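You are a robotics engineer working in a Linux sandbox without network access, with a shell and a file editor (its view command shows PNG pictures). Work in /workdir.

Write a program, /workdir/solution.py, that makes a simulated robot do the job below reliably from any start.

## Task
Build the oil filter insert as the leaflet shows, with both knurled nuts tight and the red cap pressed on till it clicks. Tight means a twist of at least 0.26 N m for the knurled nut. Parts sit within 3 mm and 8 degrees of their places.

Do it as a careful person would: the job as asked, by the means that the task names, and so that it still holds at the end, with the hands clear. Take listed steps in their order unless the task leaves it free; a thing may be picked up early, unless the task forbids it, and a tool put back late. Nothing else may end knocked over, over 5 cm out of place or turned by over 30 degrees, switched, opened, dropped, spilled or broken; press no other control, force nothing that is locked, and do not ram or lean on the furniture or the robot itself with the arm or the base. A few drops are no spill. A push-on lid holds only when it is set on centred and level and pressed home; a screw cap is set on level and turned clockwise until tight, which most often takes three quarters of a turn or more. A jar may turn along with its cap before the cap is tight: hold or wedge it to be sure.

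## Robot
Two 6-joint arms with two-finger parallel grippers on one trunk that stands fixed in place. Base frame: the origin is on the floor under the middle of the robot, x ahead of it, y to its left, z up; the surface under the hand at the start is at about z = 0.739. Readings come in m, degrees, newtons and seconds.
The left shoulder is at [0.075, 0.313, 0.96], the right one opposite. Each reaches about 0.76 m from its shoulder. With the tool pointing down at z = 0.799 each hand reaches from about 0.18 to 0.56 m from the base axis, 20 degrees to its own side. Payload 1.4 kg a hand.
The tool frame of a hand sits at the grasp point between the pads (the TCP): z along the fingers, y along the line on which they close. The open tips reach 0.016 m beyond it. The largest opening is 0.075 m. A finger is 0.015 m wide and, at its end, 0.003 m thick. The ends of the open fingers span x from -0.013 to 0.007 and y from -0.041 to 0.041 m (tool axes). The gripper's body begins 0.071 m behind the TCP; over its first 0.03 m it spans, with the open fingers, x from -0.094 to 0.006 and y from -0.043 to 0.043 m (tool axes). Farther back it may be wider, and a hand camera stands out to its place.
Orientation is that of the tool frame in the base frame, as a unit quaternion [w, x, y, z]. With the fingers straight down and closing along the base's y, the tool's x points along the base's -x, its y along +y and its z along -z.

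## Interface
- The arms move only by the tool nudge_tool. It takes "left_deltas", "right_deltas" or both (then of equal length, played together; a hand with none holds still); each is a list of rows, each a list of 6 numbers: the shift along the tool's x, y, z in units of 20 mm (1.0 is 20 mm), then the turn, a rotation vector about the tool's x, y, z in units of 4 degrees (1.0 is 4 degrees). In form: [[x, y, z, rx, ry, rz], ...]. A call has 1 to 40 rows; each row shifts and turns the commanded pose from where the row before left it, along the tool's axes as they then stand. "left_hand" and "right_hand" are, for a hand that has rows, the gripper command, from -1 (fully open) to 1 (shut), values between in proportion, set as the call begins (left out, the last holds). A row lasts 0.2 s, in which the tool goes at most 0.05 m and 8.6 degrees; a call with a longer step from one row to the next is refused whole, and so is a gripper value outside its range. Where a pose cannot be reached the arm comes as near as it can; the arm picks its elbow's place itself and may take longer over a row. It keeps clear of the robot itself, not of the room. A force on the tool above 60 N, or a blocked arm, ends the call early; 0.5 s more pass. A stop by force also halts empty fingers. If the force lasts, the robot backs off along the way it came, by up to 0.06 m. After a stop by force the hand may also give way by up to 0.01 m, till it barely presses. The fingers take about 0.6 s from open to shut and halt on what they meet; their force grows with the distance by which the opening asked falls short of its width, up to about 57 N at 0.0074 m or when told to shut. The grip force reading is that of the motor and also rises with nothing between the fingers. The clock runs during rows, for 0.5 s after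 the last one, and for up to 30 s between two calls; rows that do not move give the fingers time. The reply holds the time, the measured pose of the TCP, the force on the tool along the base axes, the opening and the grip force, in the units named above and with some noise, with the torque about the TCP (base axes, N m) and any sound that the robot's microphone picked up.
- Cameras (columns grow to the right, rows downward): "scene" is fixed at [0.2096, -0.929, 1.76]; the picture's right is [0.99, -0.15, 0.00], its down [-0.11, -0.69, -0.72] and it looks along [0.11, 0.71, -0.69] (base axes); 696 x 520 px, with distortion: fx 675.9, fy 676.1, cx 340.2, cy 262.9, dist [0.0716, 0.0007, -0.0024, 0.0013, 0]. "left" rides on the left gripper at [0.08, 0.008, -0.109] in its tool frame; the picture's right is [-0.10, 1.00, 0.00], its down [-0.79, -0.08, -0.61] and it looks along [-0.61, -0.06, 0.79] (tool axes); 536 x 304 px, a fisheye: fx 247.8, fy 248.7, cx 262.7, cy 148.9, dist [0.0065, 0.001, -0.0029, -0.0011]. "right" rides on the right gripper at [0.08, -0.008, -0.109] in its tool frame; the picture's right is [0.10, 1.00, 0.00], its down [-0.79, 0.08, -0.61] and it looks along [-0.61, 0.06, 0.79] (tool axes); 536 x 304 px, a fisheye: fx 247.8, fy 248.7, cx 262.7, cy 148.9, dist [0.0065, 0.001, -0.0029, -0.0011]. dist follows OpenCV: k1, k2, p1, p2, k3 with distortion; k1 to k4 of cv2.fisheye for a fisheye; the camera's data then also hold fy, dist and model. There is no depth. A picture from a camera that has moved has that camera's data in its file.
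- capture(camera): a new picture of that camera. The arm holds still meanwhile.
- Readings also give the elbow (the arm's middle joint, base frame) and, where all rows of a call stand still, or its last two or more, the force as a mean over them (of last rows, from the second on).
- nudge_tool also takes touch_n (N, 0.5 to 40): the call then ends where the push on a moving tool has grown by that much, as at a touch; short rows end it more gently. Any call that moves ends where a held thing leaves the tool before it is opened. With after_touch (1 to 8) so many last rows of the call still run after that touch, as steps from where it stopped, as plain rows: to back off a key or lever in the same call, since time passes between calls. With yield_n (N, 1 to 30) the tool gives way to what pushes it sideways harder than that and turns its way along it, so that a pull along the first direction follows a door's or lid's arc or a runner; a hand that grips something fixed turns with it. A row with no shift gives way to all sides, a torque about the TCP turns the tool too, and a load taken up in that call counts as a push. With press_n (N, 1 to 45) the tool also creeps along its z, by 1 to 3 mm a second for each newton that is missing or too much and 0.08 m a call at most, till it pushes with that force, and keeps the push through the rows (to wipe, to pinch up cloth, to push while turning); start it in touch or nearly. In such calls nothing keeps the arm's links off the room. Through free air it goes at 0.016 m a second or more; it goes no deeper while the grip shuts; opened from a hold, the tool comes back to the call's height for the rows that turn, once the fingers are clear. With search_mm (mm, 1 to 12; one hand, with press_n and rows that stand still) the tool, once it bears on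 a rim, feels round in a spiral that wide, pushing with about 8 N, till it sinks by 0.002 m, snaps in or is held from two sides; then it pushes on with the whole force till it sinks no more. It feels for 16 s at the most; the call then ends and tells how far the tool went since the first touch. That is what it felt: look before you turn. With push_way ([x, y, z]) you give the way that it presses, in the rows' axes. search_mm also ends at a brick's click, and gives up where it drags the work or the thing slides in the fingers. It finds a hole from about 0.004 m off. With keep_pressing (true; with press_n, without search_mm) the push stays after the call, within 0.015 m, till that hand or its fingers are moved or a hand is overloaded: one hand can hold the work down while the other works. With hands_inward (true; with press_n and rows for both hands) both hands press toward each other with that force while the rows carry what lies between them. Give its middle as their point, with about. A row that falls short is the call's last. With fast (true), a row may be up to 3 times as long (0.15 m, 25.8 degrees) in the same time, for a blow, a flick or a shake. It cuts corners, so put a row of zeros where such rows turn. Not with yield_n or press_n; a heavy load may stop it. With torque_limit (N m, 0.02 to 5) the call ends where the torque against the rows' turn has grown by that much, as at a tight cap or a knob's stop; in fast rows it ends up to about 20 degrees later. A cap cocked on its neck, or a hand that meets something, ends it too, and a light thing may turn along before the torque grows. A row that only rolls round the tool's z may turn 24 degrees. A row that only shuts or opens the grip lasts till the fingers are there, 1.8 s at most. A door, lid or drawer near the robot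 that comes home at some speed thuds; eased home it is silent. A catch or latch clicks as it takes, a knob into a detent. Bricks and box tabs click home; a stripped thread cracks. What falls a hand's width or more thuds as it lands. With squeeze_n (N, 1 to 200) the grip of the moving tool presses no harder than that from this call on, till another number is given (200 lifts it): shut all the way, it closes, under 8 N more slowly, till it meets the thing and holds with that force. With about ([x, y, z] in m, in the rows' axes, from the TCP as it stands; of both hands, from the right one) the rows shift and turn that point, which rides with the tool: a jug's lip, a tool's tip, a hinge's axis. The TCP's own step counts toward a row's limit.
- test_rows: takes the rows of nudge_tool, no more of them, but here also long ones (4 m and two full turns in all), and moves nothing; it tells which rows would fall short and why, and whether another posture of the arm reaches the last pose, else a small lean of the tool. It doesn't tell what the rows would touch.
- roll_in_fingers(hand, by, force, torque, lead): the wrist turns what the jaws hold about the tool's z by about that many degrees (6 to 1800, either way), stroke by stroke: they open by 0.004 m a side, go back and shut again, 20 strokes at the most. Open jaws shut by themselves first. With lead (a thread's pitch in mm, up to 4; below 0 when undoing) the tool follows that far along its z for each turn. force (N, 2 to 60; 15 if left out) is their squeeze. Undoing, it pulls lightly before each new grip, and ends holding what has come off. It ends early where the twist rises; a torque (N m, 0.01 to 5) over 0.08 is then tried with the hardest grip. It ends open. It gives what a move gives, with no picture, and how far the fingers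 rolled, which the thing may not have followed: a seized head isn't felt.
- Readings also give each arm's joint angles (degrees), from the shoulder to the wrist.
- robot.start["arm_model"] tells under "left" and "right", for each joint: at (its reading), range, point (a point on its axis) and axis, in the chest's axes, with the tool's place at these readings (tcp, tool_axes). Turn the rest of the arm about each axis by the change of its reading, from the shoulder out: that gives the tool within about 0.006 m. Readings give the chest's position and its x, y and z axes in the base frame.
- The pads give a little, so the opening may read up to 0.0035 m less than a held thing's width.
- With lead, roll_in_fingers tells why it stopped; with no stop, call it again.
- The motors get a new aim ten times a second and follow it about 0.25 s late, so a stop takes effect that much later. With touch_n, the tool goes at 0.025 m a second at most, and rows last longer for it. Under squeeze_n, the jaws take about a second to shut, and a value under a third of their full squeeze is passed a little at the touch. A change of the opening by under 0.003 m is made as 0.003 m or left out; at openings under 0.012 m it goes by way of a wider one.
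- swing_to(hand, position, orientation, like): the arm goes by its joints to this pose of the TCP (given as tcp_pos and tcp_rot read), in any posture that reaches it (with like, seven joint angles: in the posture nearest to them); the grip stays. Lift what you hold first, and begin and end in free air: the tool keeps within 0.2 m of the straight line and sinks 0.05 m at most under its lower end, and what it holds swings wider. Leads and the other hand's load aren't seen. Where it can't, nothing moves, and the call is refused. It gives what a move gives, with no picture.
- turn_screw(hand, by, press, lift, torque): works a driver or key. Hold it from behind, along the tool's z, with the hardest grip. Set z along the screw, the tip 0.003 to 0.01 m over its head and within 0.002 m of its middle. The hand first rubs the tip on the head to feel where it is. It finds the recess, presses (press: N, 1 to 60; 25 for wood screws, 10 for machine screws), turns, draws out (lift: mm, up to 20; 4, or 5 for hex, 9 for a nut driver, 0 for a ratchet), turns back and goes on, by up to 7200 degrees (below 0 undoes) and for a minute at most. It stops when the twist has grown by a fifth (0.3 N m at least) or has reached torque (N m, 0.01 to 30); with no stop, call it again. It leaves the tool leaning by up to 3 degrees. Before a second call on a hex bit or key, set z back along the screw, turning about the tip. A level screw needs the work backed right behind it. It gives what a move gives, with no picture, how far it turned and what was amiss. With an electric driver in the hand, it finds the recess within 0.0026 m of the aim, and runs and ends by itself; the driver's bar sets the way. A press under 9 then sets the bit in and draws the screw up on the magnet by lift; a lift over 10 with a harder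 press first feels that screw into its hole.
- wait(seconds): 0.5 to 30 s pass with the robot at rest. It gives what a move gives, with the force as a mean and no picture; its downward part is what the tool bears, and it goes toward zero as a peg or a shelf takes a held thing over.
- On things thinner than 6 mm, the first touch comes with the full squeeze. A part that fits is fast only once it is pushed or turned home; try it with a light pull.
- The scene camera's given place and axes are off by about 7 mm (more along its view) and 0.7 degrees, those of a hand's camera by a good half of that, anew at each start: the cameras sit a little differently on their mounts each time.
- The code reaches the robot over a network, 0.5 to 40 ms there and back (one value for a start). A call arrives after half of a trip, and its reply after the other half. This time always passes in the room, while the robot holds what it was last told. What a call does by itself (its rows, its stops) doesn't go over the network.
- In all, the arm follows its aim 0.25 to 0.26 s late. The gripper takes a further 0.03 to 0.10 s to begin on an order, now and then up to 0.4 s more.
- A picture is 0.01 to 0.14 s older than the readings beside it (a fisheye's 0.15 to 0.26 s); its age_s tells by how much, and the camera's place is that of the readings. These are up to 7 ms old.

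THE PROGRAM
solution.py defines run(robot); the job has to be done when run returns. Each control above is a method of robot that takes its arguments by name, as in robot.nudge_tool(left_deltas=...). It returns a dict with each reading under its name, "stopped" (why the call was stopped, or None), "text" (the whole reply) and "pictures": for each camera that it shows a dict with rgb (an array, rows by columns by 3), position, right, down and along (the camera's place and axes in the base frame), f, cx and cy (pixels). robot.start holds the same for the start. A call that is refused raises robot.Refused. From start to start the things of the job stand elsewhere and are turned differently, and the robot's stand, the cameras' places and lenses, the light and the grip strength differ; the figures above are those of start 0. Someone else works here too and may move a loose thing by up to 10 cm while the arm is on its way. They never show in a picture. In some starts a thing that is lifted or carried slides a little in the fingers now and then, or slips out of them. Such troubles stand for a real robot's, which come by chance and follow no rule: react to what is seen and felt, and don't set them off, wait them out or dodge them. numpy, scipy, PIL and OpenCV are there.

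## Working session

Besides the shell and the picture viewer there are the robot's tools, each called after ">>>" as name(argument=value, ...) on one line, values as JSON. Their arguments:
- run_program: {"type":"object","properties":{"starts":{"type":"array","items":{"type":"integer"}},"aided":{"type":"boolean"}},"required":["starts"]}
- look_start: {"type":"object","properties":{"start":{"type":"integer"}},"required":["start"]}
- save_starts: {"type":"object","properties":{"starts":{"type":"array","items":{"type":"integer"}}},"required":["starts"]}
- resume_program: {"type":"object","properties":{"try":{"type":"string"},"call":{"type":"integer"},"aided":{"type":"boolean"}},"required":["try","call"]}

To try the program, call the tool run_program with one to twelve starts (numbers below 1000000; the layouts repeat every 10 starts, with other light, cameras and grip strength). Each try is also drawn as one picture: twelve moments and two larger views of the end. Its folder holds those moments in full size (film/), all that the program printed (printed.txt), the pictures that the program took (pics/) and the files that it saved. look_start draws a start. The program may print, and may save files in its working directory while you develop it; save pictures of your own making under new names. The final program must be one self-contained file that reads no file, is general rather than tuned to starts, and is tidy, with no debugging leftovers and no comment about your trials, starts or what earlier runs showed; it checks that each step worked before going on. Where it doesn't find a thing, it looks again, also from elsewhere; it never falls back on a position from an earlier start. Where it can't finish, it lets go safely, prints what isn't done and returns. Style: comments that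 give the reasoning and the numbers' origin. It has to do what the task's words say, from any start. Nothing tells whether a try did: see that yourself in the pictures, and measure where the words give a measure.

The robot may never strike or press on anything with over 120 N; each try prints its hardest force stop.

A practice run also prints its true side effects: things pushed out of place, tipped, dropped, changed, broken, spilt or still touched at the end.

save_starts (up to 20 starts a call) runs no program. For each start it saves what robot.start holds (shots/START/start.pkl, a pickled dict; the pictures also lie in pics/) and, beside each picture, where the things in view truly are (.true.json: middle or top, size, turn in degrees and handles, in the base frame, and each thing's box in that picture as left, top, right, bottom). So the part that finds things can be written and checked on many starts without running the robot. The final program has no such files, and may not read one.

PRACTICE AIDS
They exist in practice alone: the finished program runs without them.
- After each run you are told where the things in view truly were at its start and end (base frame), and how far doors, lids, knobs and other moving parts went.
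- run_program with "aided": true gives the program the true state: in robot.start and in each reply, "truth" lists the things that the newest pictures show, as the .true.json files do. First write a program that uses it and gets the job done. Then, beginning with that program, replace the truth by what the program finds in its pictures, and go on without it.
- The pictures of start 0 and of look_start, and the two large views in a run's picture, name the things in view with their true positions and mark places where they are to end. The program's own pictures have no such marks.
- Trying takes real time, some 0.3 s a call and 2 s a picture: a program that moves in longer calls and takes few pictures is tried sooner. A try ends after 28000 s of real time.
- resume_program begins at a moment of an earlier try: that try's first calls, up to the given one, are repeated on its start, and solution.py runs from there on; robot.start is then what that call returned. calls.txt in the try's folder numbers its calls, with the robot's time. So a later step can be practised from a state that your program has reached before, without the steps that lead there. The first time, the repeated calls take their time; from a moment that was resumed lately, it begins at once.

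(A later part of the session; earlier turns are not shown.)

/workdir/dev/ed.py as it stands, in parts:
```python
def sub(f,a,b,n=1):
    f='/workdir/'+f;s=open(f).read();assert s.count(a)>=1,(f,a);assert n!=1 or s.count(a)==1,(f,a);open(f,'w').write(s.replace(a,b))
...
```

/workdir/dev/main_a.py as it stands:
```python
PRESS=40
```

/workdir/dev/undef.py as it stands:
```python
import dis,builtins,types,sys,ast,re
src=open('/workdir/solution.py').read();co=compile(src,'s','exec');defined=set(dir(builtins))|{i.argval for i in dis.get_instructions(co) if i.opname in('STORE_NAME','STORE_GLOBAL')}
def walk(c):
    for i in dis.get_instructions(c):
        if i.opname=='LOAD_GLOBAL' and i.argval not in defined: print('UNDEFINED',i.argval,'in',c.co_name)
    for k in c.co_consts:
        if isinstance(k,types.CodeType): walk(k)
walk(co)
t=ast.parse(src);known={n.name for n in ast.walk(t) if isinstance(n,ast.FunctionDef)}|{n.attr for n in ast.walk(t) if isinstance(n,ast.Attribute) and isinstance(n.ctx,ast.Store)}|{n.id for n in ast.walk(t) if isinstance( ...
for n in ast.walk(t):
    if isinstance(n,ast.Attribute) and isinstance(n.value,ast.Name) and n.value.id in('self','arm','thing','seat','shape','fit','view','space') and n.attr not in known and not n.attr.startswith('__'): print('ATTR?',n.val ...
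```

```bash
cd /workdir; cat src/h_bench.py
```

```text
# ---------------------------------------------------------------- the bench as the robot knows it

WORK_AREA = ((-0.25, -0.47), (0.29, 0.495))  # the part of the bench that belongs to this job
SEEN = 0.5  # a thing that is there shows 0.65 to 0.9 of its outline, and chance edges up to 0.4
NEAR = [1.2 * MM, 1.2 * MM, 0.5 * MM]  # how far a thing may seem to be off when it is seen anew from near by


def level_shifts(most):
    side = np.arange(-most, most + 1e-6, 0.5 * MM)
    return grid(side, side, [0.0])


class Bench:
    """Both arms, what they have found on the bench, and the ways of looking at it."""
    FIRST_GUESS = np.array([0.53, 0.03, 0.737])  # the middle of the bench's work area, in the robot's frame
    # Until the bench has been looked over, the hands stay short of its back and above all of it:
    # the tallest part in its rack is 0.167 high.
    UNSEEN = np.vstack([post((0, 0), 2.0, 0.2), post((0.6, 0), 0, 0.5, (0.5, 2))])

    def __init__(self, robot):
        self.rng = np.random.default_rng(0)
        self.arms = [Arm(robot, name, self.FIRST_GUESS) for name in ("left", "right")]
        self.fixed = [Thing(BASE, np.eye(4)), Thing(BASE_FOOT, np.eye(4))]
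        self.fixed += [Thing(ROD, upright([*place, DISC_TOP])) for place in ROD_PLACES]
        # A seat on the base or a slot in a rack is filled when it is among the things.
        self.seats = [Thing(shape, upright([*place, foot * MM]), depth * MM, mouth * MM)
                      for shape, places, foot, depth, mouth in STEPS for place in places]
        self.things, self.slots, self.views = list(self.fixed), [], []
        self.fences = self.UNSEEN

    def other(self, arm):
        return self.arms[arm is self.arms[0]]

    def posts(self, arm, without=()):
        stand = arm.model.stand
        # The robot's own platform is 0.24 x 0.84 m and ends 0.067 m under the shoulders.
        platform = post(point(stand, [-0.02, -0.3 * arm.side, 0]), 20 * MM, stand[2, 3] - 0.05,
                        (0.12, 0.42), yaw_of(stand))
        # The shaft stands loose in its bush and leaps if it is brushed, so it is given a wider berth.
        berth = np.array([0, 0, 0, 0, 0, 3, 3]) * MM
        return np.vstack([platform, self.fences] + [t.shape.posts(t.T) + berth * (t.shape is SHAFT)
                                                    for t in self.standing(without)])

    def standing(self, without=()):
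        return [t for t in self.things if t not in without and all(t is not arm.held for arm in self.arms)]

    def space(self, arm, without=()):
        return Space(arm, self.posts(arm, without), self.other(arm))

    def go(self, arm, goal, opening=None):
        """Takes the arm to a posture. The fingers change to opening at whichever end has room."""
        space = self.space(arm)
        early = opening if opening and space.clearance(arm.q, opening) > 10 * MM else None
        corners = space.route(goal, early or arm.width, self.rng)
        if corners is None:
            raise Trouble(f"the {arm.name} arm finds no clear way")
        arm.follow(corners, opening=early)
        if opening != early:
            arm.rest(3, opening=opening)

    def outlooks(self, arm, low, high, count=4000):
        """Postures with the tool between the corners low and high, turned in many ways."""
        place = self.rng.uniform(low, high, (count, 3))
        away = place - arm.model.stand[:3, 3]
        swing, lean, roll = self.rng.uniform([-60, 0, -50], [60, 65, 50], (count, 3)).T * DEG
        R = attitude(np.arctan2(away[:, 1], away[:, 0]) + swing, lean) @ turn(2, roll)
        q, room = arm.model.joints(pose(place, R))
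        return q[room > 4 * DEG]

    def roomy(self, arm, q):
        return q[self.space(arm).clearance(q, OPEN) > 20 * MM]

    def in_sight(self, arm, q, points, border=12):
        """Which points the hand's camera would have in its picture at each posture, and from how far."""
        lens = View(arm.first_picture, np.eye(4), hand_blockers(arm.width, arm.model.mount))
        seen = apply(inv(arm.model.camera(q)), points)
        sight = lens.framed(lens.pixels(seen), border)
        sight[sight] = lens.sees(seen[sight])
        return sight, norm(seen, axis=-1)

    def columns(self, without=()):
        """All that can hide something from a camera."""
        held = [Thing(arm.held.shape, arm.carried) for arm in self.arms if arm.held and arm.held not in without]
        return np.vstack([t.shape.columns(shifted(t.T, -2 * MM * EZ), MM) for t in self.standing(without) + held])

    def sight_base(self, arm, view):
        """Improves the arm's model, and with it the view's pose, where the view shows the base."""
        prior, columns = arm.model.base_belief(arm.q), self.columns()
        doubt = np.sqrt(np.diag(np.linalg.inv(prior)))[:3].max()
        start = coarse_base(view, min(3 * doubt + 6 * MM, 0.18)) if doubt > 2 * MM else np.eye(4)
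        fit = Fit([view], lambda v, T: BASE.outline(v, T, carry_columns(T, columns)), np.eye(4), prior, start,
                  (7, 5, 3, 2, 1.5, 1.5) if doubt > 2 * MM else (3, 2, 1.5, 1.5))
        if fit.count < 60 or fit.support < 0.6:
            return False
        arm.model.add_base(arm.q, view.T, fit)
        view.T = arm.model.camera(arm.q)
        return True

    def sight_fingers(self, arm, views):
        """The fingers in the hand's own pictures tell how its camera sits."""
        own = [View(view.picture, arm.model.mount) for view in views]
        outline = lambda view, T: carried(T, finger_outline(arm.width))
        side = np.arange(-12, 13) * MM
        start, _ = best_pose(own[:3], outline, np.eye(4), pose(grid(side, side, side[::2])))
        fit = Fit(own, outline, np.eye(4), belief(6 * MM, 0.6 * DEG), start)
        if fit.support < 0.5:
            raise Trouble(f"the {arm.name} camera does not show the fingers")
        arm.model.add_fingers(arm.model.mount, fit)

    def calibrate(self, arm, wanted=9):
        """Looks at the base from the postures that tell the most about the arm."""
        views = []
        for _ in range(3 * wanted):
            # Until the base has been seen, its place is in doubt by a hand's width.
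            rim = ring(80 * MM, 8, DISC_TOP) * (1 if views else [1.6, 2, 1])
            q = self.outlooks(arm, [-0.3, -0.35, 0.23], [0.06, 0.35, 0.36], 20000)
            eye = arm.model.camera(q)[:, :3, 3] - DISC_TOP * EZ
            q = q[(norm(eye, axis=1) < 0.43) & (eye[:, 2] > 0.58 * norm(eye, axis=1))]
            q = self.roomy(arm, q[np.argsort(-self.in_sight(arm, q, rim)[0].sum(1))[:80]])
            q = q[:50 if views else 1]
            gain = [arm.model.news(posture) - stride(posture, arm.q) for posture in q]
            self.go(arm, q[np.argmax(gain)])
            view = arm.look()
            if self.sight_base(arm, view):
                views.append((arm.q, view))
            if len(views) == wanted:
                break
        else:
            raise Trouble(f"the {arm.name} camera does not find the base")
        self.sight_fingers(arm, [view for _, view in views])
        for q, view in views:
            view.T = arm.model.camera(q)
            self.views.append(view)

    def survey(self, arm, spots, times=2, most=8):
        """Takes pictures until each of the spots has been seen that many times from near by."""
        seen = np.zeros(len(spots))
        for view in self.views:
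            seen += view.sees(spots, self.columns()) & (norm(spots - view.eye, axis=1) < 0.45)
        low, high = spots[:, 1].min() - 0.1, spots[:, 1].max() + 0.1
        q = self.roomy(arm, self.outlooks(arm, [-0.32, low, 0.23], [0.08, high, 0.34]))
        sight, far = self.in_sight(arm, q, spots)
        sight &= (far < 0.45) & (arm.model.camera(q)[:, 2:3, 3] - spots[:, 2] > 0.55 * far)
        eyes = arm.model.camera(q)[:, :3, 3]
        for _ in range(most):
            gain = sight @ np.maximum(times - seen, 0) ** 2
            if gain.max() < 0.02 * len(spots):
                break
            best = np.argmax(gain * (1 - 0.3 * stride(q, arm.q)))
            self.go(arm, q[best])
            view = arm.look()
            self.sight_base(arm, view)
            self.views.append(view)
            seen += sight[best] & view.sees(spots, self.columns())
            sight[norm(eyes - eyes[best], axis=1) < 60 * MM] = False

    def locate(self, thing, views, shifts, spread):
        """Fits a thing that is where it was noted, or at one of the shifts, give or take spread."""
        shape, columns = thing.shape, self.columns([thing])
        outline = lambda view, T: shape.outline(view, T, columns)
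        views = sorted(views, key=lambda view: -len(outline(view, thing.T)) / norm(view.eye - thing.middle) ** 2)[:4]
        start, _ = best_pose(views, outline, thing.T, shifted(thing.T, shifts))
        swing = 5 * DEG if shape.period or abs(thing.T[2, 2]) < 0.9 else 1e-4
        return Fit(views, outline, start, belief(spread, [2e-3, 2e-3, swing]), windows=(3, 2, 1.5, 1.5))

    def lacking(self, shape):
        return KIT[shape] - sum(thing.shape is shape for thing in self.things)

    def find(self, shape, zone=WORK_AREA):
        """Adds to the things those lacking of this shape that stand upright in the zone."""
        columns = self.columns()
        face = shape.edges[abs(shape.edges[:, 2] - shape.face) < MM]
        yaws = np.arange(0, shape.period + 1e-6, 2 * MM / norm(face[:, :2], axis=1).max())
        on_bench = belief([3 * MM, 3 * MM, 0.3 * MM], [1e-4, 1e-4, 3 * DEG if shape.period else 1e-4])
        chart, fits = Chart(self.views, *zone, shape.face, columns), []
        spots, hue = shape.paint or (face[:, :3], np.zeros(3))
        score = lambda T: chart.edges_met(carried(T, face)) + chart.painted(apply(T, spots), hue)
        for T in chart.peaks(score, yaws, KIT[shape] + 5, max(shape.radius / 2, 8 * MM)):
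            near = [view for view in self.views if norm(view.eye - T[:3, 3]) < 0.5]
            fit = Fit(near, lambda v, T: shape.outline(v, T, columns), T, on_bench, windows=(3, 2, 1.5))
            if fit.support > SEEN and shape.tint(near, fit.T, columns) > 0.45:
                fits.append(fit)
        for fit in sorted(fits, key=lambda fit: -fit.support):
            if self.lacking(shape) > 0 and self.elbow_room(Thing(shape, fit.T)) > -6 * MM:
                note('found ' + shape.name[:4], np.r_[fit.T[:3, 3], 0, 0, 0], int(fit.support * 100))
                self.things.append(Thing(shape, fit.T))

    def elbow_room(self, thing):
        """The least gap between a thing and all others."""
        posts = np.vstack([self.fences] + [t.shape.posts(t.T) for t in self.standing([thing])])
        balls = thing.shape.balls
        return post_gaps(apply(thing.T[None], balls[:, :3]), balls[:, 3], posts).min()

    def check_seats(self, step):
        """Notes which seats are filled, up to those of the step's shape. What is under a part that
        is there cannot have left; a part that sits too high counts as a loose one."""
        self.things = self.fixed + [seat for seat in self.seats if seat in self.things or seat.shape is step]
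        there = []
        for seat in self.things[:len(self.fixed) - 1:-1]:
            if any(norm((other.place - seat.place)[:2]) < other.shape.radius for other in there):
                continue
            fit = self.locate(seat, self.views, np.outer(np.arange(-10 * MM, seat.depth + 3 * MM, MM), EZ), MM)
            note('seat ' + seat.shape.name[:4], offset(fit.T, seat.T), int(fit.support * 100))
            high = fit.T[2, 3] - seat.place[2]
            if fit.support > SEEN and seat.shape is CAP:
                self.raise_top(high)
            if fit.support > SEEN and fit.T[2, 3] - seat.place[2] < 4 * MM:
                there.append(seat)
                continue
            self.things.remove(seat)
            if fit.support > SEEN:
                self.things.append(Thing(seat.shape, fit.T, seat.depth - high))

    def raise_top(self, rise):
        """The seats of gear and cap ride on the shaft, which may leap and stick in the plate."""
        for seat in self.seats[-2:]:
            seat.T = shifted(seat.T, rise * EZ)

    def sight_square(self, view):
        """Sees how the loose shaft is turned, and whether it sticks 9 mm high, for the gear's seat."""
        plate, gear = (next(seat for seat in self.seats if seat.shape is shape) for shape in (PLATE, GEAR))
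        hub = point(self.locate(plate, [view], level_shifts(3 * MM), NEAR).T, PLATE.height * EZ)
        held = self.columns(self.standing())

        def outline(view, T):
            edges, pin = carried(T, SQUARE), np.r_[point(T, 15 * MM * EZ), EZ, 9.5 * MM, 2.5 * MM]
            facing = ((view.eye - edges[:, :3]) * edges[:, 6:9]).sum(1) > 0
            return edges[facing & view.sees(edges[:, :3], np.vstack([held, pin]))]

        prior = belief([0.4 * MM, 0.4 * MM, 0.2 * MM], [1e-4, 1e-4, 3 * DEG])
        fit = max((Fit([view], outline, upright(hub + rise * MM * EZ, yaw_of(gear.T) + yaw * DEG), prior, windows=(2, 1.5))
                   for rise, yaw in grid([0.5, 9.5], np.arange(-42, 43, 6))), key=lambda fit: fit.support)
        note('square', offset(fit.T, gear.T), round(offset(fit.T, gear.T)[5] / DEG), int(fit.support * 100))
        self.raise_top(fit.T[2, 3] - gear.place[2])
        gear.T = fit.T

    def check_slots(self):
        self.slots = [Thing(shape, rack.T @ pose(np.array(place) * MM), depth * MM)
                      for rack in self.things for shape, place, depth in STOWAGE.get(rack.shape, ())]
        likely = [slot for slot in self.slots if self.lacking(slot.shape) > 0]
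        self.things += likely
        for slot in likely:
            fit = self.locate(slot, self.views, level_shifts(2 * MM), MM)
            note('slot ' + slot.shape.name[:4], offset(fit.T, slot.T), int(fit.support * 100))
            if fit.support < SEEN:
                self.things.remove(slot)

    def find_leaflet(self):
        """The white leaflet is about 0.42 x 0.3 m and leans back; a flight of steps covers it."""
        foot, columns = line_edge(-0.21 * EY, 0.21 * EY, -EX), self.columns()
        chart = Chart(self.views, (0.04, -0.45), (0.3, 0.45), 0, columns)
        T = chart.peaks(lambda T: chart.edges_met(carried(T, foot)), np.arange(-25, 25, 0.4) * DEG, 1, 0.05)[0]
        shift, lean = grid(np.arange(150, 280) * MM, np.arange(15, 45, 0.5) * DEG).T
        sides = []
        for out in (EY, -EY):
            edge = line_edge(0 * EZ, 0.12 * EZ, out, -1)
            outline = lambda view, T: carried(T, edge)[view.sees(apply(T, edge[:, :3]), columns)]
            sides.append(best_pose(self.views, outline, T @ pose(0.21 * out, turn(1, 30 * DEG)),
                                   T @ pose(np.outer(shift, out), turn(1, lean)))[0])
        sheet, half = np.mean(sides, 0), norm(offset(*sides)[:3]) / 2
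        note('leaflet', offset(T, T), *lean_of(np.array(sides)) / DEG, half * 2e3)
        steps = [post(point(sheet, z * EZ) + 0.2 * T[:3, 0], 0, (z + 0.035) * sheet[2, 2], (0.2, half), yaw_of(T))
                 for z in np.arange(10) * 0.035]
        # Left and right of the work area lie the things of other jobs, the taller ones toward the back.
        (_, right), (_, left) = WORK_AREA
        self.fences = np.vstack(steps + [post((x, y), 0, top, (0.25, 0.3))
                                         for y in (right - 0.28, left + 0.31) for x, top in ((0, 0.04), (0.31, 0.15))])

    def take_stock(self, step):
        """Notes anew all that the views show: on the base, in the racks and loose on the bench."""
        self.check_seats(step)
        if step is None:
            self.find_leaflet()
        self.find(RACK)
        self.find(HOLDER)
        self.check_slots()
        for shape in (PLATE, GEAR, BUSH, NUT, CAP):
            if self.lacking(shape) > 0:
                self.find(shape)

    def look_around(self, step=None):
        """Looks over the whole work area, and again from elsewhere while something is lacking."""
        for times in (2, 4):
            for arm in self.arms:
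                self.stand_aside(self.other(arm))
                self.survey(arm, grid(np.arange(-0.24, 0.17, 0.04), np.arange(0, 0.5, 0.04) * arm.side, [0.015]), times)
            self.take_stock(step)
            if max(map(self.lacking, KIT)) <= 0:
                break
        self.views = []

    def stand_aside(self, arm):
        place = arm.model.stand[:3, 3] * [1, 1, 0] + [0.27, 0.17 * arm.side, 0.3]
        goal = arm.model.joints(pose(place, attitude(30 * DEG * arm.side, 25 * DEG)))[0]
        if abs(goal - arm.q).max() > 3 * DEG:
            self.go(arm, goal)

    def get_ready(self):
        for arm in self.arms:
            place = arm.tool[:3, 3]
            arm.glide(pose([*place[:2], max(place[2], 0.26)], attitude(0, 12 * DEG)), 20 * MM, opening=OPEN)
        for arm in self.arms:
            self.stand_aside(arm)
        for arm in self.arms:
            self.calibrate(arm)
            if arm is self.arms[0]:
                other = self.other(arm)
                other.model.given_stand = pose(point(arm.model.stand, other.foot - arm.foot))
                other.model.solve()
            self.stand_aside(arm)
```

```bash
cd /workdir; echo 033_start37/tr880 > tmp/resume.txt; dev/build.sh main_a.py; cat dev/build.sh
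```

```text
1973 solution.py
ATTR? fit any 1493
#!/bin/bash
# usage: build.sh [dev main]
cd /workdir; cat src/*.py > dev/lib.py; cp dev/lib.py solution.py
[ -n "$1" ] && cat dev/common.py dev/$1 >> solution.py
python3 -m py_compile solution.py && wc -l solution.py
python3 dev/undef.py
```

>>> resume_program(try="033_start37", call=880, aided=true)

```text
start 37: the program ran to its end; ended at 2302 s after 220 calls; force stops 1, the hardest at 60 N; side effects: none; picture: runs/048_start37/film.png
truly, at the start (base frame, m): filter candle middle [0.372, 0.3, 0.815], turned -92.0 degrees; filter candle middle [0.428, 0.298, 0.815], turned -92.0 degrees; filter candle middle [0.37, 0.244, 0.815], turned -92.0 degrees; filter candle middle [0.426, 0.242, 0.815], turned -92.0 degrees; filter candle middle [0.489, -0.063, 0.815], turned -73.0 degrees; filter candle middle [0.543, -0.047, 0.815], turned -73.0 degrees; filter candle middle [0.506, -0.117, 0.815], turned -73.0 degrees; filter candle middle [0.56, -0.1, 0.815], turned -73.0 degrees; distance tube middle [0.535, 0.511, 0.825], turned -84.0 degrees; distance tube middle [0.547, 0.396, 0.825], turned -84.0 degrees; bronze bush middle [0.33, 0.011, 0.758], turned 0.0 degrees; drive shaft middle [0.541, 0.454, 0.83], turned -84.0 degrees; top plate middle [0.496, -0.264, 0.754], turned 108.0 degrees; gear wheel middle [0.347, -0.24, 0.75], turned 151.0 degrees; retaining cap middle [0.577, 0.26, 0.751], turned 59.0 degrees; knurled nut middle [0.427, -0.043, 0.751], turned 101.0 degrees
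truly, at the end (base frame, m): filter candle middle [0.579, 0.118, 0.831], turned -128.0 degrees; filter candle middle [0.493, 0.041, 0.831], turned -114.0 degrees; filter candle middle [0.553, 0.146, 0.831], turned -104.0 degrees; filter candle middle [0.483, 0.138, 0.831], turned -59.0 degrees; filter candle middle [0.583, 0.081, 0.831], turned -49.0 degrees; filter candle middle [0.469, 0.068, 0.831], turned -104.0 degrees; filter candle middle [0.564, 0.049, 0.831], turned -64.0 degrees; filter candle middle [0.464, 0.105, 0.831], turned -49.0 degrees; distance tube middle [0.529, 0.034, 0.833], turned -114.0 degrees; distance tube middle [0.518, 0.153, 0.833], turned -89.0 degrees; top plate middle [0.524, 0.094, 0.895], turned 96.0 degrees; gear wheel middle [0.523, 0.093, 0.913], turned -170.0 degrees; retaining cap middle [0.523, 0.093, 0.928], turned 43.0 degrees; knurled nut middle [0.53, 0.034, 0.898], turned 94.0 degrees; knurled nut middle [0.517, 0.153, 0.898], turned 136.0 degrees; red hydraulic hose middle [0.466, -0.416, 0.749]
Looking again, since no loose candle is to be seen.
The oil filter insert is built.
```

```bash
cd /workdir; cat runs/048_start37/log.txt | cut -c1-1500; ls runs/048_start37 | head -30
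```

```text
929 stock 16 seat cap 0.9,0.4,9.4 91 seat nut -0.5,0.1,1.8 85 seat nut -0.8,-0.0,2.6 84 seat cand -0.1,-0.8,1.3 67 seat cand -0.4,-0.0,0.8 64 seat cand -0.7,-0.6,1.2 61 seat cand -0.9,0.6,1.3 78 seat cand 1.8,1.8,-1.6 42 seat cand 0.8,0.3,-0.1 79 seat cand 1.5,0.3,-0.8 57 seat cand 0.3,-1.3,0.1 68 found cand -104.9,189.7,-0.1 97 found cand -17.8,-175.5,-0.5 90 found shaf 54.1,353.3,0.1 98 slot cand 0.8,-2.1,1.4 21 slot cand 1.4,-1.1,-1.2 19 slot cand 0.2,-2.2,0.9 21 slot cand 1.9,0.9,-0.5 17 slot cand 1.0,1.7,-1.6 20 slot cand -1.1,0.6,0.0 17 slot cand -0.2,-1.8,0.0 20 slot cand -1.0,1.0,-2.5 21 lacking ['candle']
979 stock 32 seat cap 0.9,0.7,-0.1 90 seat nut -0.3,0.1,1.7 84 seat nut -0.2,0.4,1.9 87 seat cand 0.3,-0.5,0.7 60 seat cand -1.1,0.3,1.5 68 seat cand -0.9,-0.7,1.4 56 seat cand -0.1,-0.1,-0.3 74 seat cand 0.1,0.9,0.3 78 seat cand 1.5,0.4,-0.8 55 seat cand -0.0,-0.3,0.0 68 found cand -105.2,189.9,-0.4 96 found cand -17.8,-175.2,-0.5 93 found shaf 54.1,353.4,0.0 98 slot cand -1.3,-2.7,-1.2 24 slot cand 1.3,-1.6,-3.2 18 slot cand 2.4,-0.4,-2.0 18 slot cand 2.3,0.3,-0.1 18 slot cand -0.3,3.1,0.2 19 slot cand 1.5,-0.7,0.3 20 slot cand 0.0,-2.0,-0.8 21 slot cand -1.0,-1.1,0.4 20 lacking ['candle']
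 TROUBLE 979 no loose candle is to be seen
1029 stock 16 seat cap 0.7,0.6,0.2 93 seat nut -1.0,-0.1,2.4 87 seat nut -0.2,0.1,1.7 86 seat cand -0.2,-0.3,0.9 72 seat cand -0.6,0.4,0.7 75 seat cand -0.7,-0.5,1.0 73 seat cand -0.2,0.6,-0.0 73 seat cand 0.0,0.6,0.5 50 seat cand 0.7,-0.2,-0.4 65 seat cand 1.2,0.5,8.4 44 seat cand 0.2,-0.9,-0.4 64 found cand -17.9,-174.5,-0.9 98 found cand -105.4,190.2,-0.4 95 found shaf 53.9,353.8,-0.2 99 slot cand 0.5,1.7,1.8 19 slot cand 0.8,-0.3,2.2 21 slot cand -1.3,2.5,-0.9 22 slot cand 2.6,0.1,-0.1 21 slot cand -0.1,1.9,0.5 24 slot cand 0.8,0.8,2.0 20 slot cand -2.2,-0.9,3.2 25 slot cand -1.7,1.3,1.7 21 lacking ['candle']
1079 stock 32 seat cap 1.0,0.7,-0.3 91 seat nut -0.4,0.4,1.8 89 seat nut -0.1,0.1,1.6 91 seat cand -0.2,-0.3,0.6 68 seat cand -0.7,0.6,0.3 71 seat cand -0.7,-0.5,0.9 64 seat cand -0.1,0.6,-0.1 71 seat cand 0.1,0.9,0.6 54 seat cand -0.0,0.7,0.5 68 seat cand 0.4,-0.5,0.4 63 seat cand 0.2,-1.1,-0.3 68 found cand -105.4,190.3,-0.2 95 found cand -17.9,-174.6,-1.0 95 found shaf 53.8,353.7,-0.0 99 lacking []
 seen 1.1,1.4,-0.2 84 at 0.6,-0.2,2.2 22 -1.4,2.0,-3.7 snapsnap 36 -1.2,2.4,-4.3 snapsnap 48 -1.3,1.7,-4.4 snapsnap seen -1.6,-0.6,-0.2 92
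calls.txt
ck1079.pkl
ck979.pkl
film
film.png
log.pkl
log.txt
pics
printed.txt
shots.bin
solution.py
st1029.pkl
st1079.pkl
st929.pkl
st979.pkl
tr1099.pkl
tr880.pkl
tr979.pkl
```

```bash
cd /workdir; grep -n -i "stop" runs/048_start37/calls.txt | cut -c1-200 | tail -5; cat dev/ed.py; python3 - <<'E'
import sys; sys.path.insert(0,'dev')
from ed import *
sub('src/h_bench.py','''for other in there):
                continue
''','''for other in there):
                there.append(seat)
                continue
''')
E
dev/build.sh main_a.py; df -h /workdir | tail -1; du -sh runs
```

```text
def sub(f,a,b,n=1):
    f='/workdir/'+f;s=open(f).read();assert s.count(a)>=1,(f,a);assert n!=1 or s.count(a)==1,(f,a);open(f,'w').write(s.replace(a,b))
def between(f,a,b,new):
    f='/workdir/'+f;s=open(f).read();i=s.index(a);j=s.index(b,i) if b else len(s);open(f,'w').write(s[:i]+new+s[j:])
1974 solution.py
ATTR? fit any 1494
/dev/vda        252G  8.8G   73G  11% /
7.1G	runs
```

>>> run_program(starts=[40,41,42,43,44,45,46,47,48,49], aided=true)

```text
start 40: the program ran to its end; ended at 1765 s after 810 calls; force stops 0; side effects: none; picture: runs/049_start40/film.png
truly, at the start (base frame, m): filter candle middle [0.41, 0.287, 0.811], turned -86.0 degrees; filter candle middle [0.465, 0.291, 0.811], turned -86.0 degrees; filter candle middle [0.414, 0.231, 0.811], turned -86.0 degrees; filter candle middle [0.47, 0.235, 0.811], turned -86.0 degrees; filter candle middle [0.38, -0.123, 0.811], turned -89.0 degrees; filter candle middle [0.436, -0.122, 0.811], turned -89.0 degrees; filter candle middle [0.381, -0.179, 0.811], turned -89.0 degrees; filter candle middle [0.437, -0.178, 0.811], turned -89.0 degrees; distance tube middle [0.312, 0.464, 0.821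], turned -84.0 degrees; distance tube middle [0.324, 0.349, 0.821], turned -84.0 degrees; bronze bush middle [0.312, 0.239, 0.754], turned -147.0 degrees; drive shaft middle [0.318, 0.406, 0.826], turned -84.0 degrees; top plate middle [0.48, -0.3, 0.75], turned -93.0 degrees; gear wheel middle [0.312, 0.013, 0.746], turned 176.0 degrees; retaining cap middle [0.409, 0.397, 0.747], turned -70.0 degrees; knurled nut middle [0.315, -0.075, 0.747], turned -8.0 degrees
truly, at the end (base frame, m): filter candle middle [0.506, 0.102, 0.827], turned -116.0 degrees; filter candle middle [0.435, 0.098, 0.827], turned -66.0 degrees; filter candle middle [0.53, 0.074, 0.827], turned -126.0 degrees; filter candle middle [0.442, 0.0, 0.827], turned -102.0 degrees; filter candle middle [0.532, 0.037, 0.827], turned -66.0 degrees; filter candle middle [0.513, 0.005, 0.827], turned -76.0 degrees; filter candle middle [0.418, 0.028, 0.827], turned -91.0 degrees; filter candle middle [0.415, 0.065, 0.827], turned -51.0 degrees; distance tube middle [0.47, 0.111, 0.829], turned -110.0 degrees; distance tube middle [0.478, -0.009, 0.829], turned -131.0 degrees; top plate middle [0.474, 0.052, 0.891], turned -86.0 degrees; gear wheel middle [0.474, 0.051, 0.909], turned -178.0 degrees; retaining cap middle [0.474, 0.051, 0.924], turned -120.0 degrees; knurled nut middle [0.469, 0.111, 0.894], turned 22.0 degrees; knurled nut middle [0.478, -0.009, 0.894], turned 145.0 degrees; shaft holder middle [0.318, 0.406, 0.767], turned -84.0 degrees
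The oil filter insert is built.

start 41: the program ran to its end; ended at 3086 s after 1414 calls; force stops 0; side effects: none; picture: runs/049_start41/film.png
truly, at the start (base frame, m): filter candle middle [0.487, 0.209, 0.806], turned -94.0 degrees; filter candle middle [0.543, 0.205, 0.806], turned -94.0 degrees; filter candle middle [0.484, 0.153, 0.806], turned -94.0 degrees; filter candle middle [0.54, 0.149, 0.806], turned -94.0 degrees; filter candle middle [0.498, -0.122, 0.806], turned -103.0 degrees; filter candle middle [0.552, -0.135, 0.806], turned -103.0 degrees; filter candle middle [0.485, -0.177, 0.806], turned -103.0 degrees; filter candle middle [0.54, -0.19, 0.806], turned -103.0 degrees; distance tube middle [0.491, 0.444, 0.816], turned -116.0 degrees; distance tube middle [0.439, 0.34, 0.816], turned -116.0 degrees; bronze bush middle [0.631, 0.158, 0.749], turned -132.0 degrees; drive shaft middle [0.465, 0.392, 0.82], turned -116.0 degrees; top plate middle [0.524, -0.329, 0.745], turned -96.0 degrees; gear wheel middle [0.376, -0.211, 0.741], turned -92.0 degrees; retaining cap middle [0.686, 0.289, 0.742], turned 158.0 degrees; knurled nut middle [0.408, 0.106, 0.742], turned -160.0 degrees
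truly, at the end (base frame, m): filter candle middle [0.549, -0.047, 0.822], turned -114.0 degrees; filter candle middle [0.555, 0.05, 0.822], turned -84.0 degrees; filter candle middle [0.531, 0.022, 0.822], turned -113.0 degrees; filter candle middle [0.64, 0.132, 0.745], turned -93.0 degrees; filter candle middle [0.626, 0.046, 0.822], turned -79.0 degrees; filter candle middle [0.643, -0.023, 0.822], turned -98.0 degrees; filter candle middle [0.645, 0.015, 0.822], turned -94.0 degrees; filter candle middle [0.619, -0.051, 0.822], turned -89.0 degrees; distance tube middle [0.491, 0.444, 0.816], turned -116.0 degrees; bronze bush middle [0.587, -0.001, 0.772], turned -136.0 degrees; drive shaft middle [0.587, -0.001, 0.84], turned -94.0 degrees; top plate middle [0.524, -0.329, 0.745], turned -96.0 degrees; gear wheel middle [0.376, -0.211, 0.741], turned -92.0 degrees; retaining cap middle [0.686, 0.289, 0.742], turned 158.0 degrees; knurled nut middle [0.408, 0.106, 0.742], turned -160.0 degrees; knurled nut middle [0.404, -0.142, 0.742], turned 104.0 degrees
Looking again, since the bush is not where it should be.
Looking again, since the candle slipped out of the fingers.
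Looking again, since the candle slipped out of the fingers.
Looking again, since no loose candle is to be seen.
Looking again, since no loose candle is to be seen.
Looking again, since no loose candle is to be seen.
Looking again, since no loose candle is to be seen.
Looking again, since no loose candle is to be seen.
Looking again, since no loose candle is to be seen.
Looking again, since no loose candle is to be seen.
Looking again, since no loose candle is to be seen.
Giving up: too many attempts at the candle.
Not done: candle, tube, tube, top plate, nut, nut, gear, cap.

start 42: the program ran to its end; ended at 1850 s after 844 calls; force stops 0; side effects: none; picture: runs/049_start42/film.png
truly, at the start (base frame, m): filter candle middle [0.449, 0.291, 0.804], turned -92.0 degrees; filter candle middle [0.505, 0.288, 0.804], turned -92.0 degrees; filter candle middle [0.447, 0.235, 0.804], turned -92.0 degrees; filter candle middle [0.503, 0.232, 0.804], turned -92.0 degrees; filter candle middle [0.492, -0.105, 0.804], turned -83.0 degrees; filter candle middle [0.548, -0.098, 0.804], turned -83.0 degrees; filter candle middle [0.5, -0.161, 0.804], turned -83.0 degrees; filter candle middle [0.555, -0.154, 0.804], turned -83.0 degrees; distance tube middle [0.525, 0.481, 0.815], turned -101.0 degrees; distance tube middle [0.504, 0.367, 0.815], turned -101.0 degrees; bronze bush middle [0.426, 0.449, 0.747], turned -129.0 degrees; drive shaft middle [0.514, 0.424, 0.819], turned -101.0 degrees; top plate middle [0.529, -0.278, 0.744], turned -88.0 degrees; gear wheel middle [0.393, -0.076, 0.74], turned 79.0 degrees; retaining cap middle [0.583, 0.219, 0.74], turned 79.0 degrees; knurled nut middle [0.527, -0.04, 0.741], turned 82.0 degrees
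truly, at the end (base frame, m): filter candle middle [0.527, 0.115, 0.82], turned -83.0 degrees; filter candle middle [0.53, 0.018, 0.82], turned -118.0 degrees; filter candle middle [0.507, 0.047, 0.82], turned -133.0 degrees; filter candle middle [0.598, 0.117, 0.82], turned -103.0 degrees; filter candle middle [0.62, 0.088, 0.82], turned -83.0 degrees; filter candle middle [0.62, 0.051, 0.82], turned -63.0 degrees; filter candle middle [0.505, 0.085, 0.82], turned -59.0 degrees; filter candle middle [0.599, 0.021, 0.82], turned -69.0 degrees; distance tube middle [0.565, 0.007, 0.823], turned -137.0 degrees; distance tube middle [0.562, 0.128, 0.823], turned -172.0 degrees; bronze bush middle [0.563, 0.067, 0.77], turned -168.0 degrees; drive shaft middle [0.562, 0.067, 0.839], turned -179.0 degrees; top plate middle [0.563, 0.068, 0.884], turned -89.0 degrees; gear wheel middle [0.562, 0.067, 0.903], turned 92.0 degrees; retaining cap middle [0.562, 0.067, 0.918], turned 65.0 degrees; knurled nut middle [0.565, 0.008, 0.887], turned 32.0 degrees
The oil filter insert is built.

start 43: the program ran to its end; ended at 1745 s after 803 calls; force stops 0; side effects: none; picture: runs/049_start43/film.png
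truly, at the start (base frame, m): filter candle middle [0.373, 0.377, 0.802], turned -79.0 degrees; filter candle middle [0.428, 0.388, 0.802], turned -79.0 degrees; filter candle middle [0.384, 0.322, 0.802], turned -79.0 degrees; filter candle middle [0.439, 0.333, 0.802], turned -79.0 degrees; filter candle middle [0.471, -0.008, 0.802], turned -88.0 degrees; filter candle middle [0.527, -0.006, 0.802], turned -88.0 degrees; filter candle middle [0.474, -0.064, 0.802], turned -88.0 degrees; filter candle middle [0.53, -0.062, 0.802], turned -88.0 degrees; distance tube middle [0.377, 0.578, 0.813], turned -94.0 degrees; distance tube middle [0.368, 0.463, 0.813], turned -94.0 degrees; bronze bush middle [0.527, 0.344, 0.745], turned 39.0 degrees; drive shaft middle [0.372, 0.52, 0.817], turned -94.0 degrees; top plate middle [0.593, -0.191, 0.742], turned 13.0 degrees; gear wheel middle [0.355, -0.099, 0.738], turned -98.0 degrees; retaining cap middle [0.247, 0.508, 0.738], turned -43.0 degrees; knurled nut middle [0.426, -0.25, 0.739], turned -118.0 degrees
truly, at the end (base frame, m): filter candle middle [0.501, 0.193, 0.818], turned -131.0 degrees; filter candle middle [0.528, 0.128, 0.818], turned -131.0 degrees; filter candle middle [0.509, 0.096, 0.818], turned -101.0 degrees; filter candle middle [0.526, 0.165, 0.818], turned -100.0 degrees; filter candle middle [0.431, 0.188, 0.818], turned -57.0 degrees; filter candle middle [0.414, 0.12, 0.818], turned -121.0 degrees; filter candle middle [0.439, 0.091, 0.818], turned -81.0 degrees; filter candle middle [0.412, 0.157, 0.818], turned -62.0 degrees; distance tube middle [0.475, 0.082, 0.821], turned -146.0 degrees; bronze bush middle [0.47, 0.142, 0.768], turned -10.0 degrees; top plate middle [0.47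, 0.143, 0.882], turned 94.0 degrees; gear wheel middle [0.47, 0.143, 0.9], turned -86.0 degrees; retaining cap middle [0.471, 0.142, 0.916], turned -138.0 degrees; knurled nut middle [0.474, 0.082, 0.885], turned -84.0 degrees; knurled nut middle [0.466, 0.202, 0.885], turned 68.0 degrees; shaft holder middle [0.372, 0.52, 0.759], turned -94.0 degrees
The oil filter insert is built.

start 44: the program ran to its end; ended at 1870 s after 866 calls; force stops 1, the hardest at 114 N; side effects: none; picture: runs/049_start44/film.png
truly, at the start (base frame, m): filter candle middle [0.325, 0.239, 0.807], turned -107.0 degrees; filter candle middle [0.378, 0.223, 0.807], turned -107.0 degrees; filter candle middle [0.308, 0.186, 0.807], turned -107.0 degrees; filter candle middle [0.362, 0.169, 0.807], turned -107.0 degrees; filter candle middle [0.452, -0.162, 0.807], turned -92.0 degrees; filter candle middle [0.508, -0.164, 0.807], turned -92.0 degrees; filter candle middle [0.45, -0.218, 0.807], turned -92.0 degrees; filter candle middle [0.506, -0.22, 0.807], turned -92.0 degrees; distance tube middle [0.415, 0.426, 0.818], turned -75.0 degrees; distance tube middle [0.444, 0.314, 0.818], turned -75.0 degrees; bronze bush middle [0.561, 0.118, 0.75], turned -82.0 degrees; drive shaft middle [0.43, 0.37, 0.822], turned -75.0 degrees; top plate middle [0.439, -0.354, 0.747], turned -99.0 degrees; gear wheel middle [0.305, -0.095, 0.743], turned -133.0 degrees; retaining cap middle [0.326, 0.014, 0.743], turned -164.0 degrees; knurled nut middle [0.303, -0.349, 0.744], turned 39.0 degrees
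truly, at the end (base frame, m): filter candle middle [0.515, 0.041, 0.823], turned -139.0 degrees; filter candle middle [0.535, 0.01, 0.823], turned -154.0 degrees; filter candle middle [0.438, -0.051, 0.823], turned -99.0 degrees; filter candle middle [0.445, 0.046, 0.823], turned -89.0 degrees; filter candle middle [0.419, -0.018, 0.823], turned -44.0 degrees; filter candle middle [0.508, -0.055, 0.823], turned -79.0 degrees; filter candle middle [0.421, 0.018, 0.823], turned -64.0 degrees; filter candle middle [0.533, -0.027, 0.823], turned -39.0 degrees; distance tube middle [0.482, 0.055, 0.826], turned -110.0 degrees; top plate middle [0.476, -0.004, 0.887], turned -94.0 degrees; gear wheel middle [0.476, -0.004, 0.906], turned -64.0 degrees; retaining cap middle [0.476, -0.004, 0.921], turned -172.0 degrees; knurled nut middle [0.481, 0.055, 0.89], turned 132.0 degrees; knurled nut middle [0.473, -0.064, 0.89], turned 64.0 degrees; red hydraulic hose middle [0.339, -0.473, 0.741]; shaft holder middle [0.426, 0.369, 0.764], turned -76.0 degrees
Looking again, since the left arm was stopped in row 11 (left hand): the force on the tool passed its limit at 114 N (the readings are from after the stop); the commanded pose is now the measured one.
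The oil filter insert is built.

start 45: the program ran to its end; ended at 2048 s after 987 calls; force stops 0; side effects: none; picture: runs/049_start45/film.png
truly, at the start (base frame, m): filter candle middle [0.449, 0.222, 0.809], turned -86.0 degrees; filter candle middle [0.504, 0.227, 0.809], turned -86.0 degrees; filter candle middle [0.453, 0.167, 0.809], turned -86.0 degrees; filter candle middle [0.509, 0.171, 0.809], turned -86.0 degrees; filter candle middle [0.376, -0.137, 0.809], turned -101.0 degrees; filter candle middle [0.431, -0.148, 0.809], turned -101.0 degrees; filter candle middle [0.365, -0.192, 0.809], turned -101.0 degrees; filter candle middle [0.42, -0.203, 0.809], turned -101.0 degrees; distance tube middle [0.472, 0.423, 0.819], turned -123.0 degrees; distance tube middle [0.408, 0.326, 0.819], turned -123.0 degrees; bronze bush middle [0.608, 0.251, 0.752], turned -173.0 degrees; drive shaft middle [0.44, 0.374, 0.823], turned -123.0 degrees; top plate middle [0.529, -0.34, 0.748], turned 98.0 degrees; gear wheel middle [0.367, 0.057, 0.744], turned 125.0 degrees; retaining cap middle [0.385, 0.173, 0.745], turned -123.0 degrees; knurled nut middle [0.578, 0.191, 0.745], turned 106.0 degrees
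truly, at the end (base frame, m): filter candle middle [0.598, 0.031, 0.825], turned -114.0 degrees; filter candle middle [0.508, 0.067, 0.825], turned -74.0 degrees; filter candle middle [0.578, 0.062, 0.825], turned -93.0 degrees; filter candle middle [0.482, 0.002, 0.825], turned -133.0 degrees; filter candle middle [0.572, -0.034, 0.825], turned -98.0 degrees; filter candle middle [0.484, 0.039, 0.825], turned -83.0 degrees; filter candle middle [0.596, -0.005, 0.825], turned -74.0 degrees; filter candle middle [0.502, -0.029, 0.825], turned -124.0 degrees; distance tube middle [0.536, -0.044, 0.827], turned -170.0 degrees; bronze bush middle [0.54, 0.017, 0.775], turned -83.0 degrees; drive shaft middle [0.539, 0.017, 0.843], turned -155.0 degrees; top plate middle [0.54, 0.017, 0.888], turned 86.0 degrees; gear wheel middle [0.367, 0.057, 0.744], turned 125.0 degrees; retaining cap middle [0.385, 0.173, 0.745], turned -123.0 degrees; knurled nut middle [0.543, 0.077, 0.891], turned 82.0 degrees; knurled nut middle [0.536, -0.043, 0.891], turned 37.0 degrees
Looking again, since the nut does not get tight.
Looking again, since the right arm does not reach there.
Looking again, since the hand has no way out.
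Looking again, since the hand has no way out.
Looking again, since the hand has no way out.
Looking again, since the hand has no way out.
Looking again, since the hand has no way out.
Looking again, since the hand has no way out.
Looking again, since the hand has no way out.
Looking again, since the hand has no way out.
Looking again, since the hand has no way out.
Looking again, since the hand has no way out.
Looking again, since the hand has no way out.
Looking again, since the hand has no way out.
Looking again, since the hand has no way out.
Looking again, since the hand has no way out.
Giving up: too many attempts at the nut.
The hands are not clear: the hand has no way out.
Not done: nut (set on, but not fast), gear, cap.

start 46: the program ran to its end; ended at 2115 s after 922 calls; force stops 0; side effects: none; picture: runs/049_start46/film.png
truly, at the start (base frame, m): filter candle middle [0.467, 0.229, 0.809], turned -103.0 degrees; filter candle middle [0.521, 0.216, 0.809], turned -103.0 degrees; filter candle middle [0.454, 0.174, 0.809], turned -103.0 degrees; filter candle middle [0.509, 0.162, 0.809], turned -103.0 degrees; filter candle middle [0.424, -0.158, 0.809], turned -87.0 degrees; filter candle middle [0.48, -0.155, 0.809], turned -87.0 degrees; filter candle middle [0.427, -0.214, 0.809], turned -87.0 degrees; filter candle middle [0.482, -0.211, 0.809], turned -87.0 degrees; distance tube middle [0.567, 0.418, 0.82], turned -94.0 degrees; distance tube middle [0.559, 0.302, 0.82], turned -94.0 degrees; bronze bush middle [0.383, 0.063, 0.752], turned -48.0 degrees; drive shaft middle [0.563, 0.36, 0.824], turned -94.0 degrees; top plate middle [0.616, -0.35, 0.748], turned 3.0 degrees; gear wheel middle [0.385, -0.041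, 0.744], turned -11.0 degrees; retaining cap middle [0.467, 0.347, 0.745], turned -15.0 degrees; knurled nut middle [0.456, 0.099, 0.745], turned 171.0 degrees
truly, at the end (base frame, m): filter candle middle [0.467, 0.229, 0.809], turned -103.0 degrees; filter candle middle [0.521, 0.216, 0.809], turned -103.0 degrees; filter candle middle [0.454, 0.174, 0.809], turned -103.0 degrees; filter candle middle [0.509, 0.162, 0.809], turned -103.0 degrees; filter candle middle [0.424, -0.158, 0.809], turned -87.0 degrees; filter candle middle [0.48, -0.155, 0.809], turned -87.0 degrees; filter candle middle [0.427, -0.214, 0.809], turned -87.0 degrees; filter candle middle [0.482, -0.211, 0.809], turned -87.0 degrees; distance tube middle [0.567, 0.418, 0.82], turned -94.0 degrees; distance tube middle [0.559, 0.302, 0.82], turned -94.0 degrees; bronze bush middle [0.419, 0.01, 0.756], turned -55.0 degrees; drive shaft middle [0.563, 0.36, 0.824], turned -94.0 degrees; top plate middle [0.616, -0.35, 0.748], turned 3.0 degrees; gear wheel middle [0.385, -0.041, 0.744], turned -11.0 degrees; retaining cap middle [0.467, 0.347, 0.745], turned -15.0 degrees; knurled nut middle [0.456, 0.099, 0.745], turned 171.0 degrees
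Looking again, since the bush slipped out of the fingers.
Looking again, since no loose bush is to be seen.
Looking again, since no loose bush is to be seen.
Looking again, since no loose bush is to be seen.
Looking again, since no loose bush is to be seen.
Looking again, since no loose bush is to be seen.
Looking again, since no loose bush is to be seen.
Looking again, since no loose bush is to be seen.
Giving up: too many attempts at the bush.
Not done: bush, shaft, candle, candle, candle, candle, candle, candle, candle, candle, tube, tube, top plate, nut, nut, gear, cap.

start 47: the program ran to its end; ended at 1723 s after 808 calls; force stops 0; side effects: none; picture: runs/049_start47/film.png
truly, at the start (base frame, m): filter candle middle [0.372, 0.3, 0.815], turned -92.0 degrees; filter candle middle [0.428, 0.298, 0.815], turned -92.0 degrees; filter candle middle [0.37, 0.244, 0.815], turned -92.0 degrees; filter candle middle [0.426, 0.242, 0.815], turned -92.0 degrees; filter candle middle [0.489, -0.063, 0.815], turned -73.0 degrees; filter candle middle [0.543, -0.047, 0.815], turned -73.0 degrees; filter candle middle [0.506, -0.117, 0.815], turned -73.0 degrees; filter candle middle [0.56, -0.1, 0.815], turned -73.0 degrees; distance tube middle [0.535, 0.511, 0.825], turned -84.0 degrees; distance tube middle [0.547, 0.396, 0.825], turned -84.0 degrees; bronze bush middle [0.33, 0.011, 0.758], turned 0.0 degrees; drive shaft middle [0.541, 0.454, 0.83], turned -84.0 degrees; top plate middle [0.496, -0.264, 0.754], turned 108.0 degrees; gear wheel middle [0.347, -0.24, 0.75], turned 151.0 degrees; retaining cap middle [0.577, 0.26, 0.751], turned 59.0 degrees; knurled nut middle [0.427, -0.043, 0.751], turned 101.0 degrees
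truly, at the end (base frame, m): filter candle middle [0.579, 0.118, 0.831], turned -133.0 degrees; filter candle middle [0.582, 0.081, 0.831], turned -114.0 degrees; filter candle middle [0.553, 0.146, 0.831], turned -104.0 degrees; filter candle middle [0.483, 0.138, 0.831], turned -59.0 degrees; filter candle middle [0.493, 0.042, 0.831], turned -64.0 degrees; filter candle middle [0.469, 0.069, 0.831], turned -44.0 degrees; filter candle middle [0.564, 0.049, 0.831], turned -64.0 degrees; filter candle middle [0.465, 0.106, 0.831], turned -49.0 degrees; distance tube middle [0.53, 0.033, 0.833], turned -121.0 degrees; distance tube middle [0.518, 0.153, 0.833], turned -84.0 degrees; bronze bush middle [0.523, 0.093, 0.781], turned 112.0 degrees; top plate middle [0.523, 0.094, 0.895], turned 96.0 degrees; gear wheel middle [0.523, 0.093, 0.913], turned -178.0 degrees; retaining cap middle [0.523, 0.093, 0.928], turned 39.0 degrees; knurled nut middle [0.53, 0.034, 0.898], turned 98.0 degrees; knurled nut middle [0.517, 0.153, 0.898], turned 134.0 degrees
The oil filter insert is built.

start 48: the program ran to its end; ended at 1778 s after 824 calls; force stops 0; side effects: none; picture: runs/049_start48/film.png
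truly, at the start (base frame, m): filter candle middle [0.413, 0.223, 0.81], turned -73.0 degrees; filter candle middle [0.467, 0.239, 0.81], turned -73.0 degrees; filter candle middle [0.429, 0.169, 0.81], turned -73.0 degrees; filter candle middle [0.483, 0.185, 0.81], turned -73.0 degrees; filter candle middle [0.418, -0.134, 0.81], turned -87.0 degrees; filter candle middle [0.473, -0.13, 0.81], turned -87.0 degrees; filter candle middle [0.421, -0.189, 0.81], turned -87.0 degrees; filter candle middle [0.477, -0.186, 0.81], turned -87.0 degrees; distance tube middle [0.525, 0.437, 0.821], turned -58.0 degrees; distance tube middle [0.587, 0.338, 0.821], turned -58.0 degrees; bronze bush middle [0.427, 0.379, 0.753], turned 179.0 degrees; drive shaft middle [0.556, 0.388, 0.825], turned -58.0 degrees; top plate middle [0.53, -0.344, 0.749], turned -73.0 degrees; gear wheel middle [0.339, -0.216, 0.745], turned 96.0 degrees; retaining cap middle [0.321, 0.046, 0.746], turned 51.0 degrees; knurled nut middle [0.345, -0.008, 0.746], turned 63.0 degrees
truly, at the end (base frame, m): filter candle middle [0.472, -0.044, 0.826], turned -104.0 degrees; filter candle middle [0.548, 0.048, 0.826], turned -93.0 degrees; filter candle middle [0.452, -0.013, 0.826], turned -112.0 degrees; filter candle middle [0.477, 0.052, 0.826], turned -48.0 degrees; filter candle middle [0.568, 0.018, 0.826], turned -88.0 degrees; filter candle middle [0.566, -0.019, 0.826], turned -31.0 degrees; filter candle middle [0.454, 0.024, 0.826], turned -57.0 degrees; filter candle middle [0.543, -0.048, 0.826], turned -68.0 degrees; distance tube middle [0.513, 0.063, 0.829], turned -139.0 degrees; distance tube middle [0.507, -0.058, 0.829], turned -93.0 degrees; top plate middle [0.51, 0.002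, 0.89], turned -93.0 degrees; gear wheel middle [0.51, 0.002, 0.908], turned 87.0 degrees; retaining cap middle [0.51, 0.002, 0.923], turned 56.0 degrees; knurled nut middle [0.513, 0.062, 0.893], turned 81.0 degrees; knurled nut middle [0.507, -0.058, 0.893], turned 171.0 degrees; red hydraulic hose middle [0.395, -0.518, 0.744]
The oil filter insert is built.

start 49: the program ran to its end; ended at 2178 s after 967 calls; force stops 1, the hardest at 151 N; side effects: none; picture: runs/049_start49/film.png
truly, at the start (base frame, m): filter candle middle [0.502, 0.186, 0.812], turned -86.0 degrees; filter candle middle [0.558, 0.19, 0.812], turned -86.0 degrees; filter candle middle [0.506, 0.13, 0.812], turned -86.0 degrees; filter candle middle [0.562, 0.134, 0.812], turned -86.0 degrees; filter candle middle [0.382, -0.18, 0.812], turned -78.0 degrees; filter candle middle [0.437, -0.168, 0.812], turned -78.0 degrees; filter candle middle [0.394, -0.235, 0.812], turned -78.0 degrees; filter candle middle [0.448, -0.223, 0.812], turned -78.0 degrees; distance tube middle [0.493, 0.395, 0.823], turned -54.0 degrees; distance tube middle [0.561, 0.302, 0.823], turned -54.0 degrees; bronze bush middle [0.394, 0.274, 0.755], turned -54.0 degrees; drive shaft middle [0.527, 0.349, 0.827], turned -54.0 degrees; top plate middle [0.648, -0.341, 0.751], turned -169.0 degrees; gear wheel middle [0.503, -0.373, 0.747], turned -107.0 degrees; retaining cap middle [0.446, -0.061, 0.748], turned -177.0 degrees; knurled nut middle [0.482, 0.067, 0.748], turned -161.0 degrees
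truly, at the end (base frame, m): filter candle middle [0.458, 0.175, 0.812], turned -71.0 degrees; filter candle middle [0.506, 0.202, 0.812], turned -72.0 degrees; filter candle middle [0.485, 0.126, 0.812], turned -56.0 degrees; filter candle middle [0.533, 0.154, 0.812], turned -48.0 degrees; filter candle middle [0.382, -0.18, 0.812], turned -78.0 degrees; filter candle middle [0.437, -0.168, 0.812], turned -78.0 degrees; filter candle middle [0.394, -0.235, 0.812], turned -78.0 degrees; filter candle middle [0.448, -0.223, 0.812], turned -78.0 degrees; distance tube middle [0.492, 0.401, 0.823], turned -50.0 degrees; distance tube middle [0.567, 0.313, 0.823], turned -56.0 degrees; bronze bush middle [0.563, -0.039, 0.788], turned 13.0 degrees; drive shaft middle [0.175, 0.017, 0.056], turned -11.0 degrees; top plate middle [0.648, -0.341, 0.751], turned -169.0 degrees; gear wheel middle [0.503, -0.373, 0.747], turned -107.0 degrees; retaining cap middle [0.446, -0.061, 0.748], turned -177.0 degrees; knurled nut middle [0.482, 0.067, 0.748], turned -161.0 degrees
Looking again, since the left arm was stopped in row 5 (left hand): the force on the tool passed its limit at 151 N (the readings are from after the stop); the commanded pose is now the measured one.
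Looking again, since the left arm fell short.
Looking again, since no loose bush is to be seen.
Looking again, since no loose bush is to be seen.
Looking again, since no loose bush is to be seen.
Looking again, since no loose bush is to be seen.
Looking again, since no loose bush is to be seen.
Looking again, since no loose bush is to be seen.
Looking again, since no loose bush is to be seen.
Looking again, since no loose bush is to be seen.
Giving up: too many attempts at the bush.
Not done: bush, shaft, candle, candle, candle, candle, candle, candle, candle, candle, tube, tube, top plate, nut, nut, gear, cap.
```

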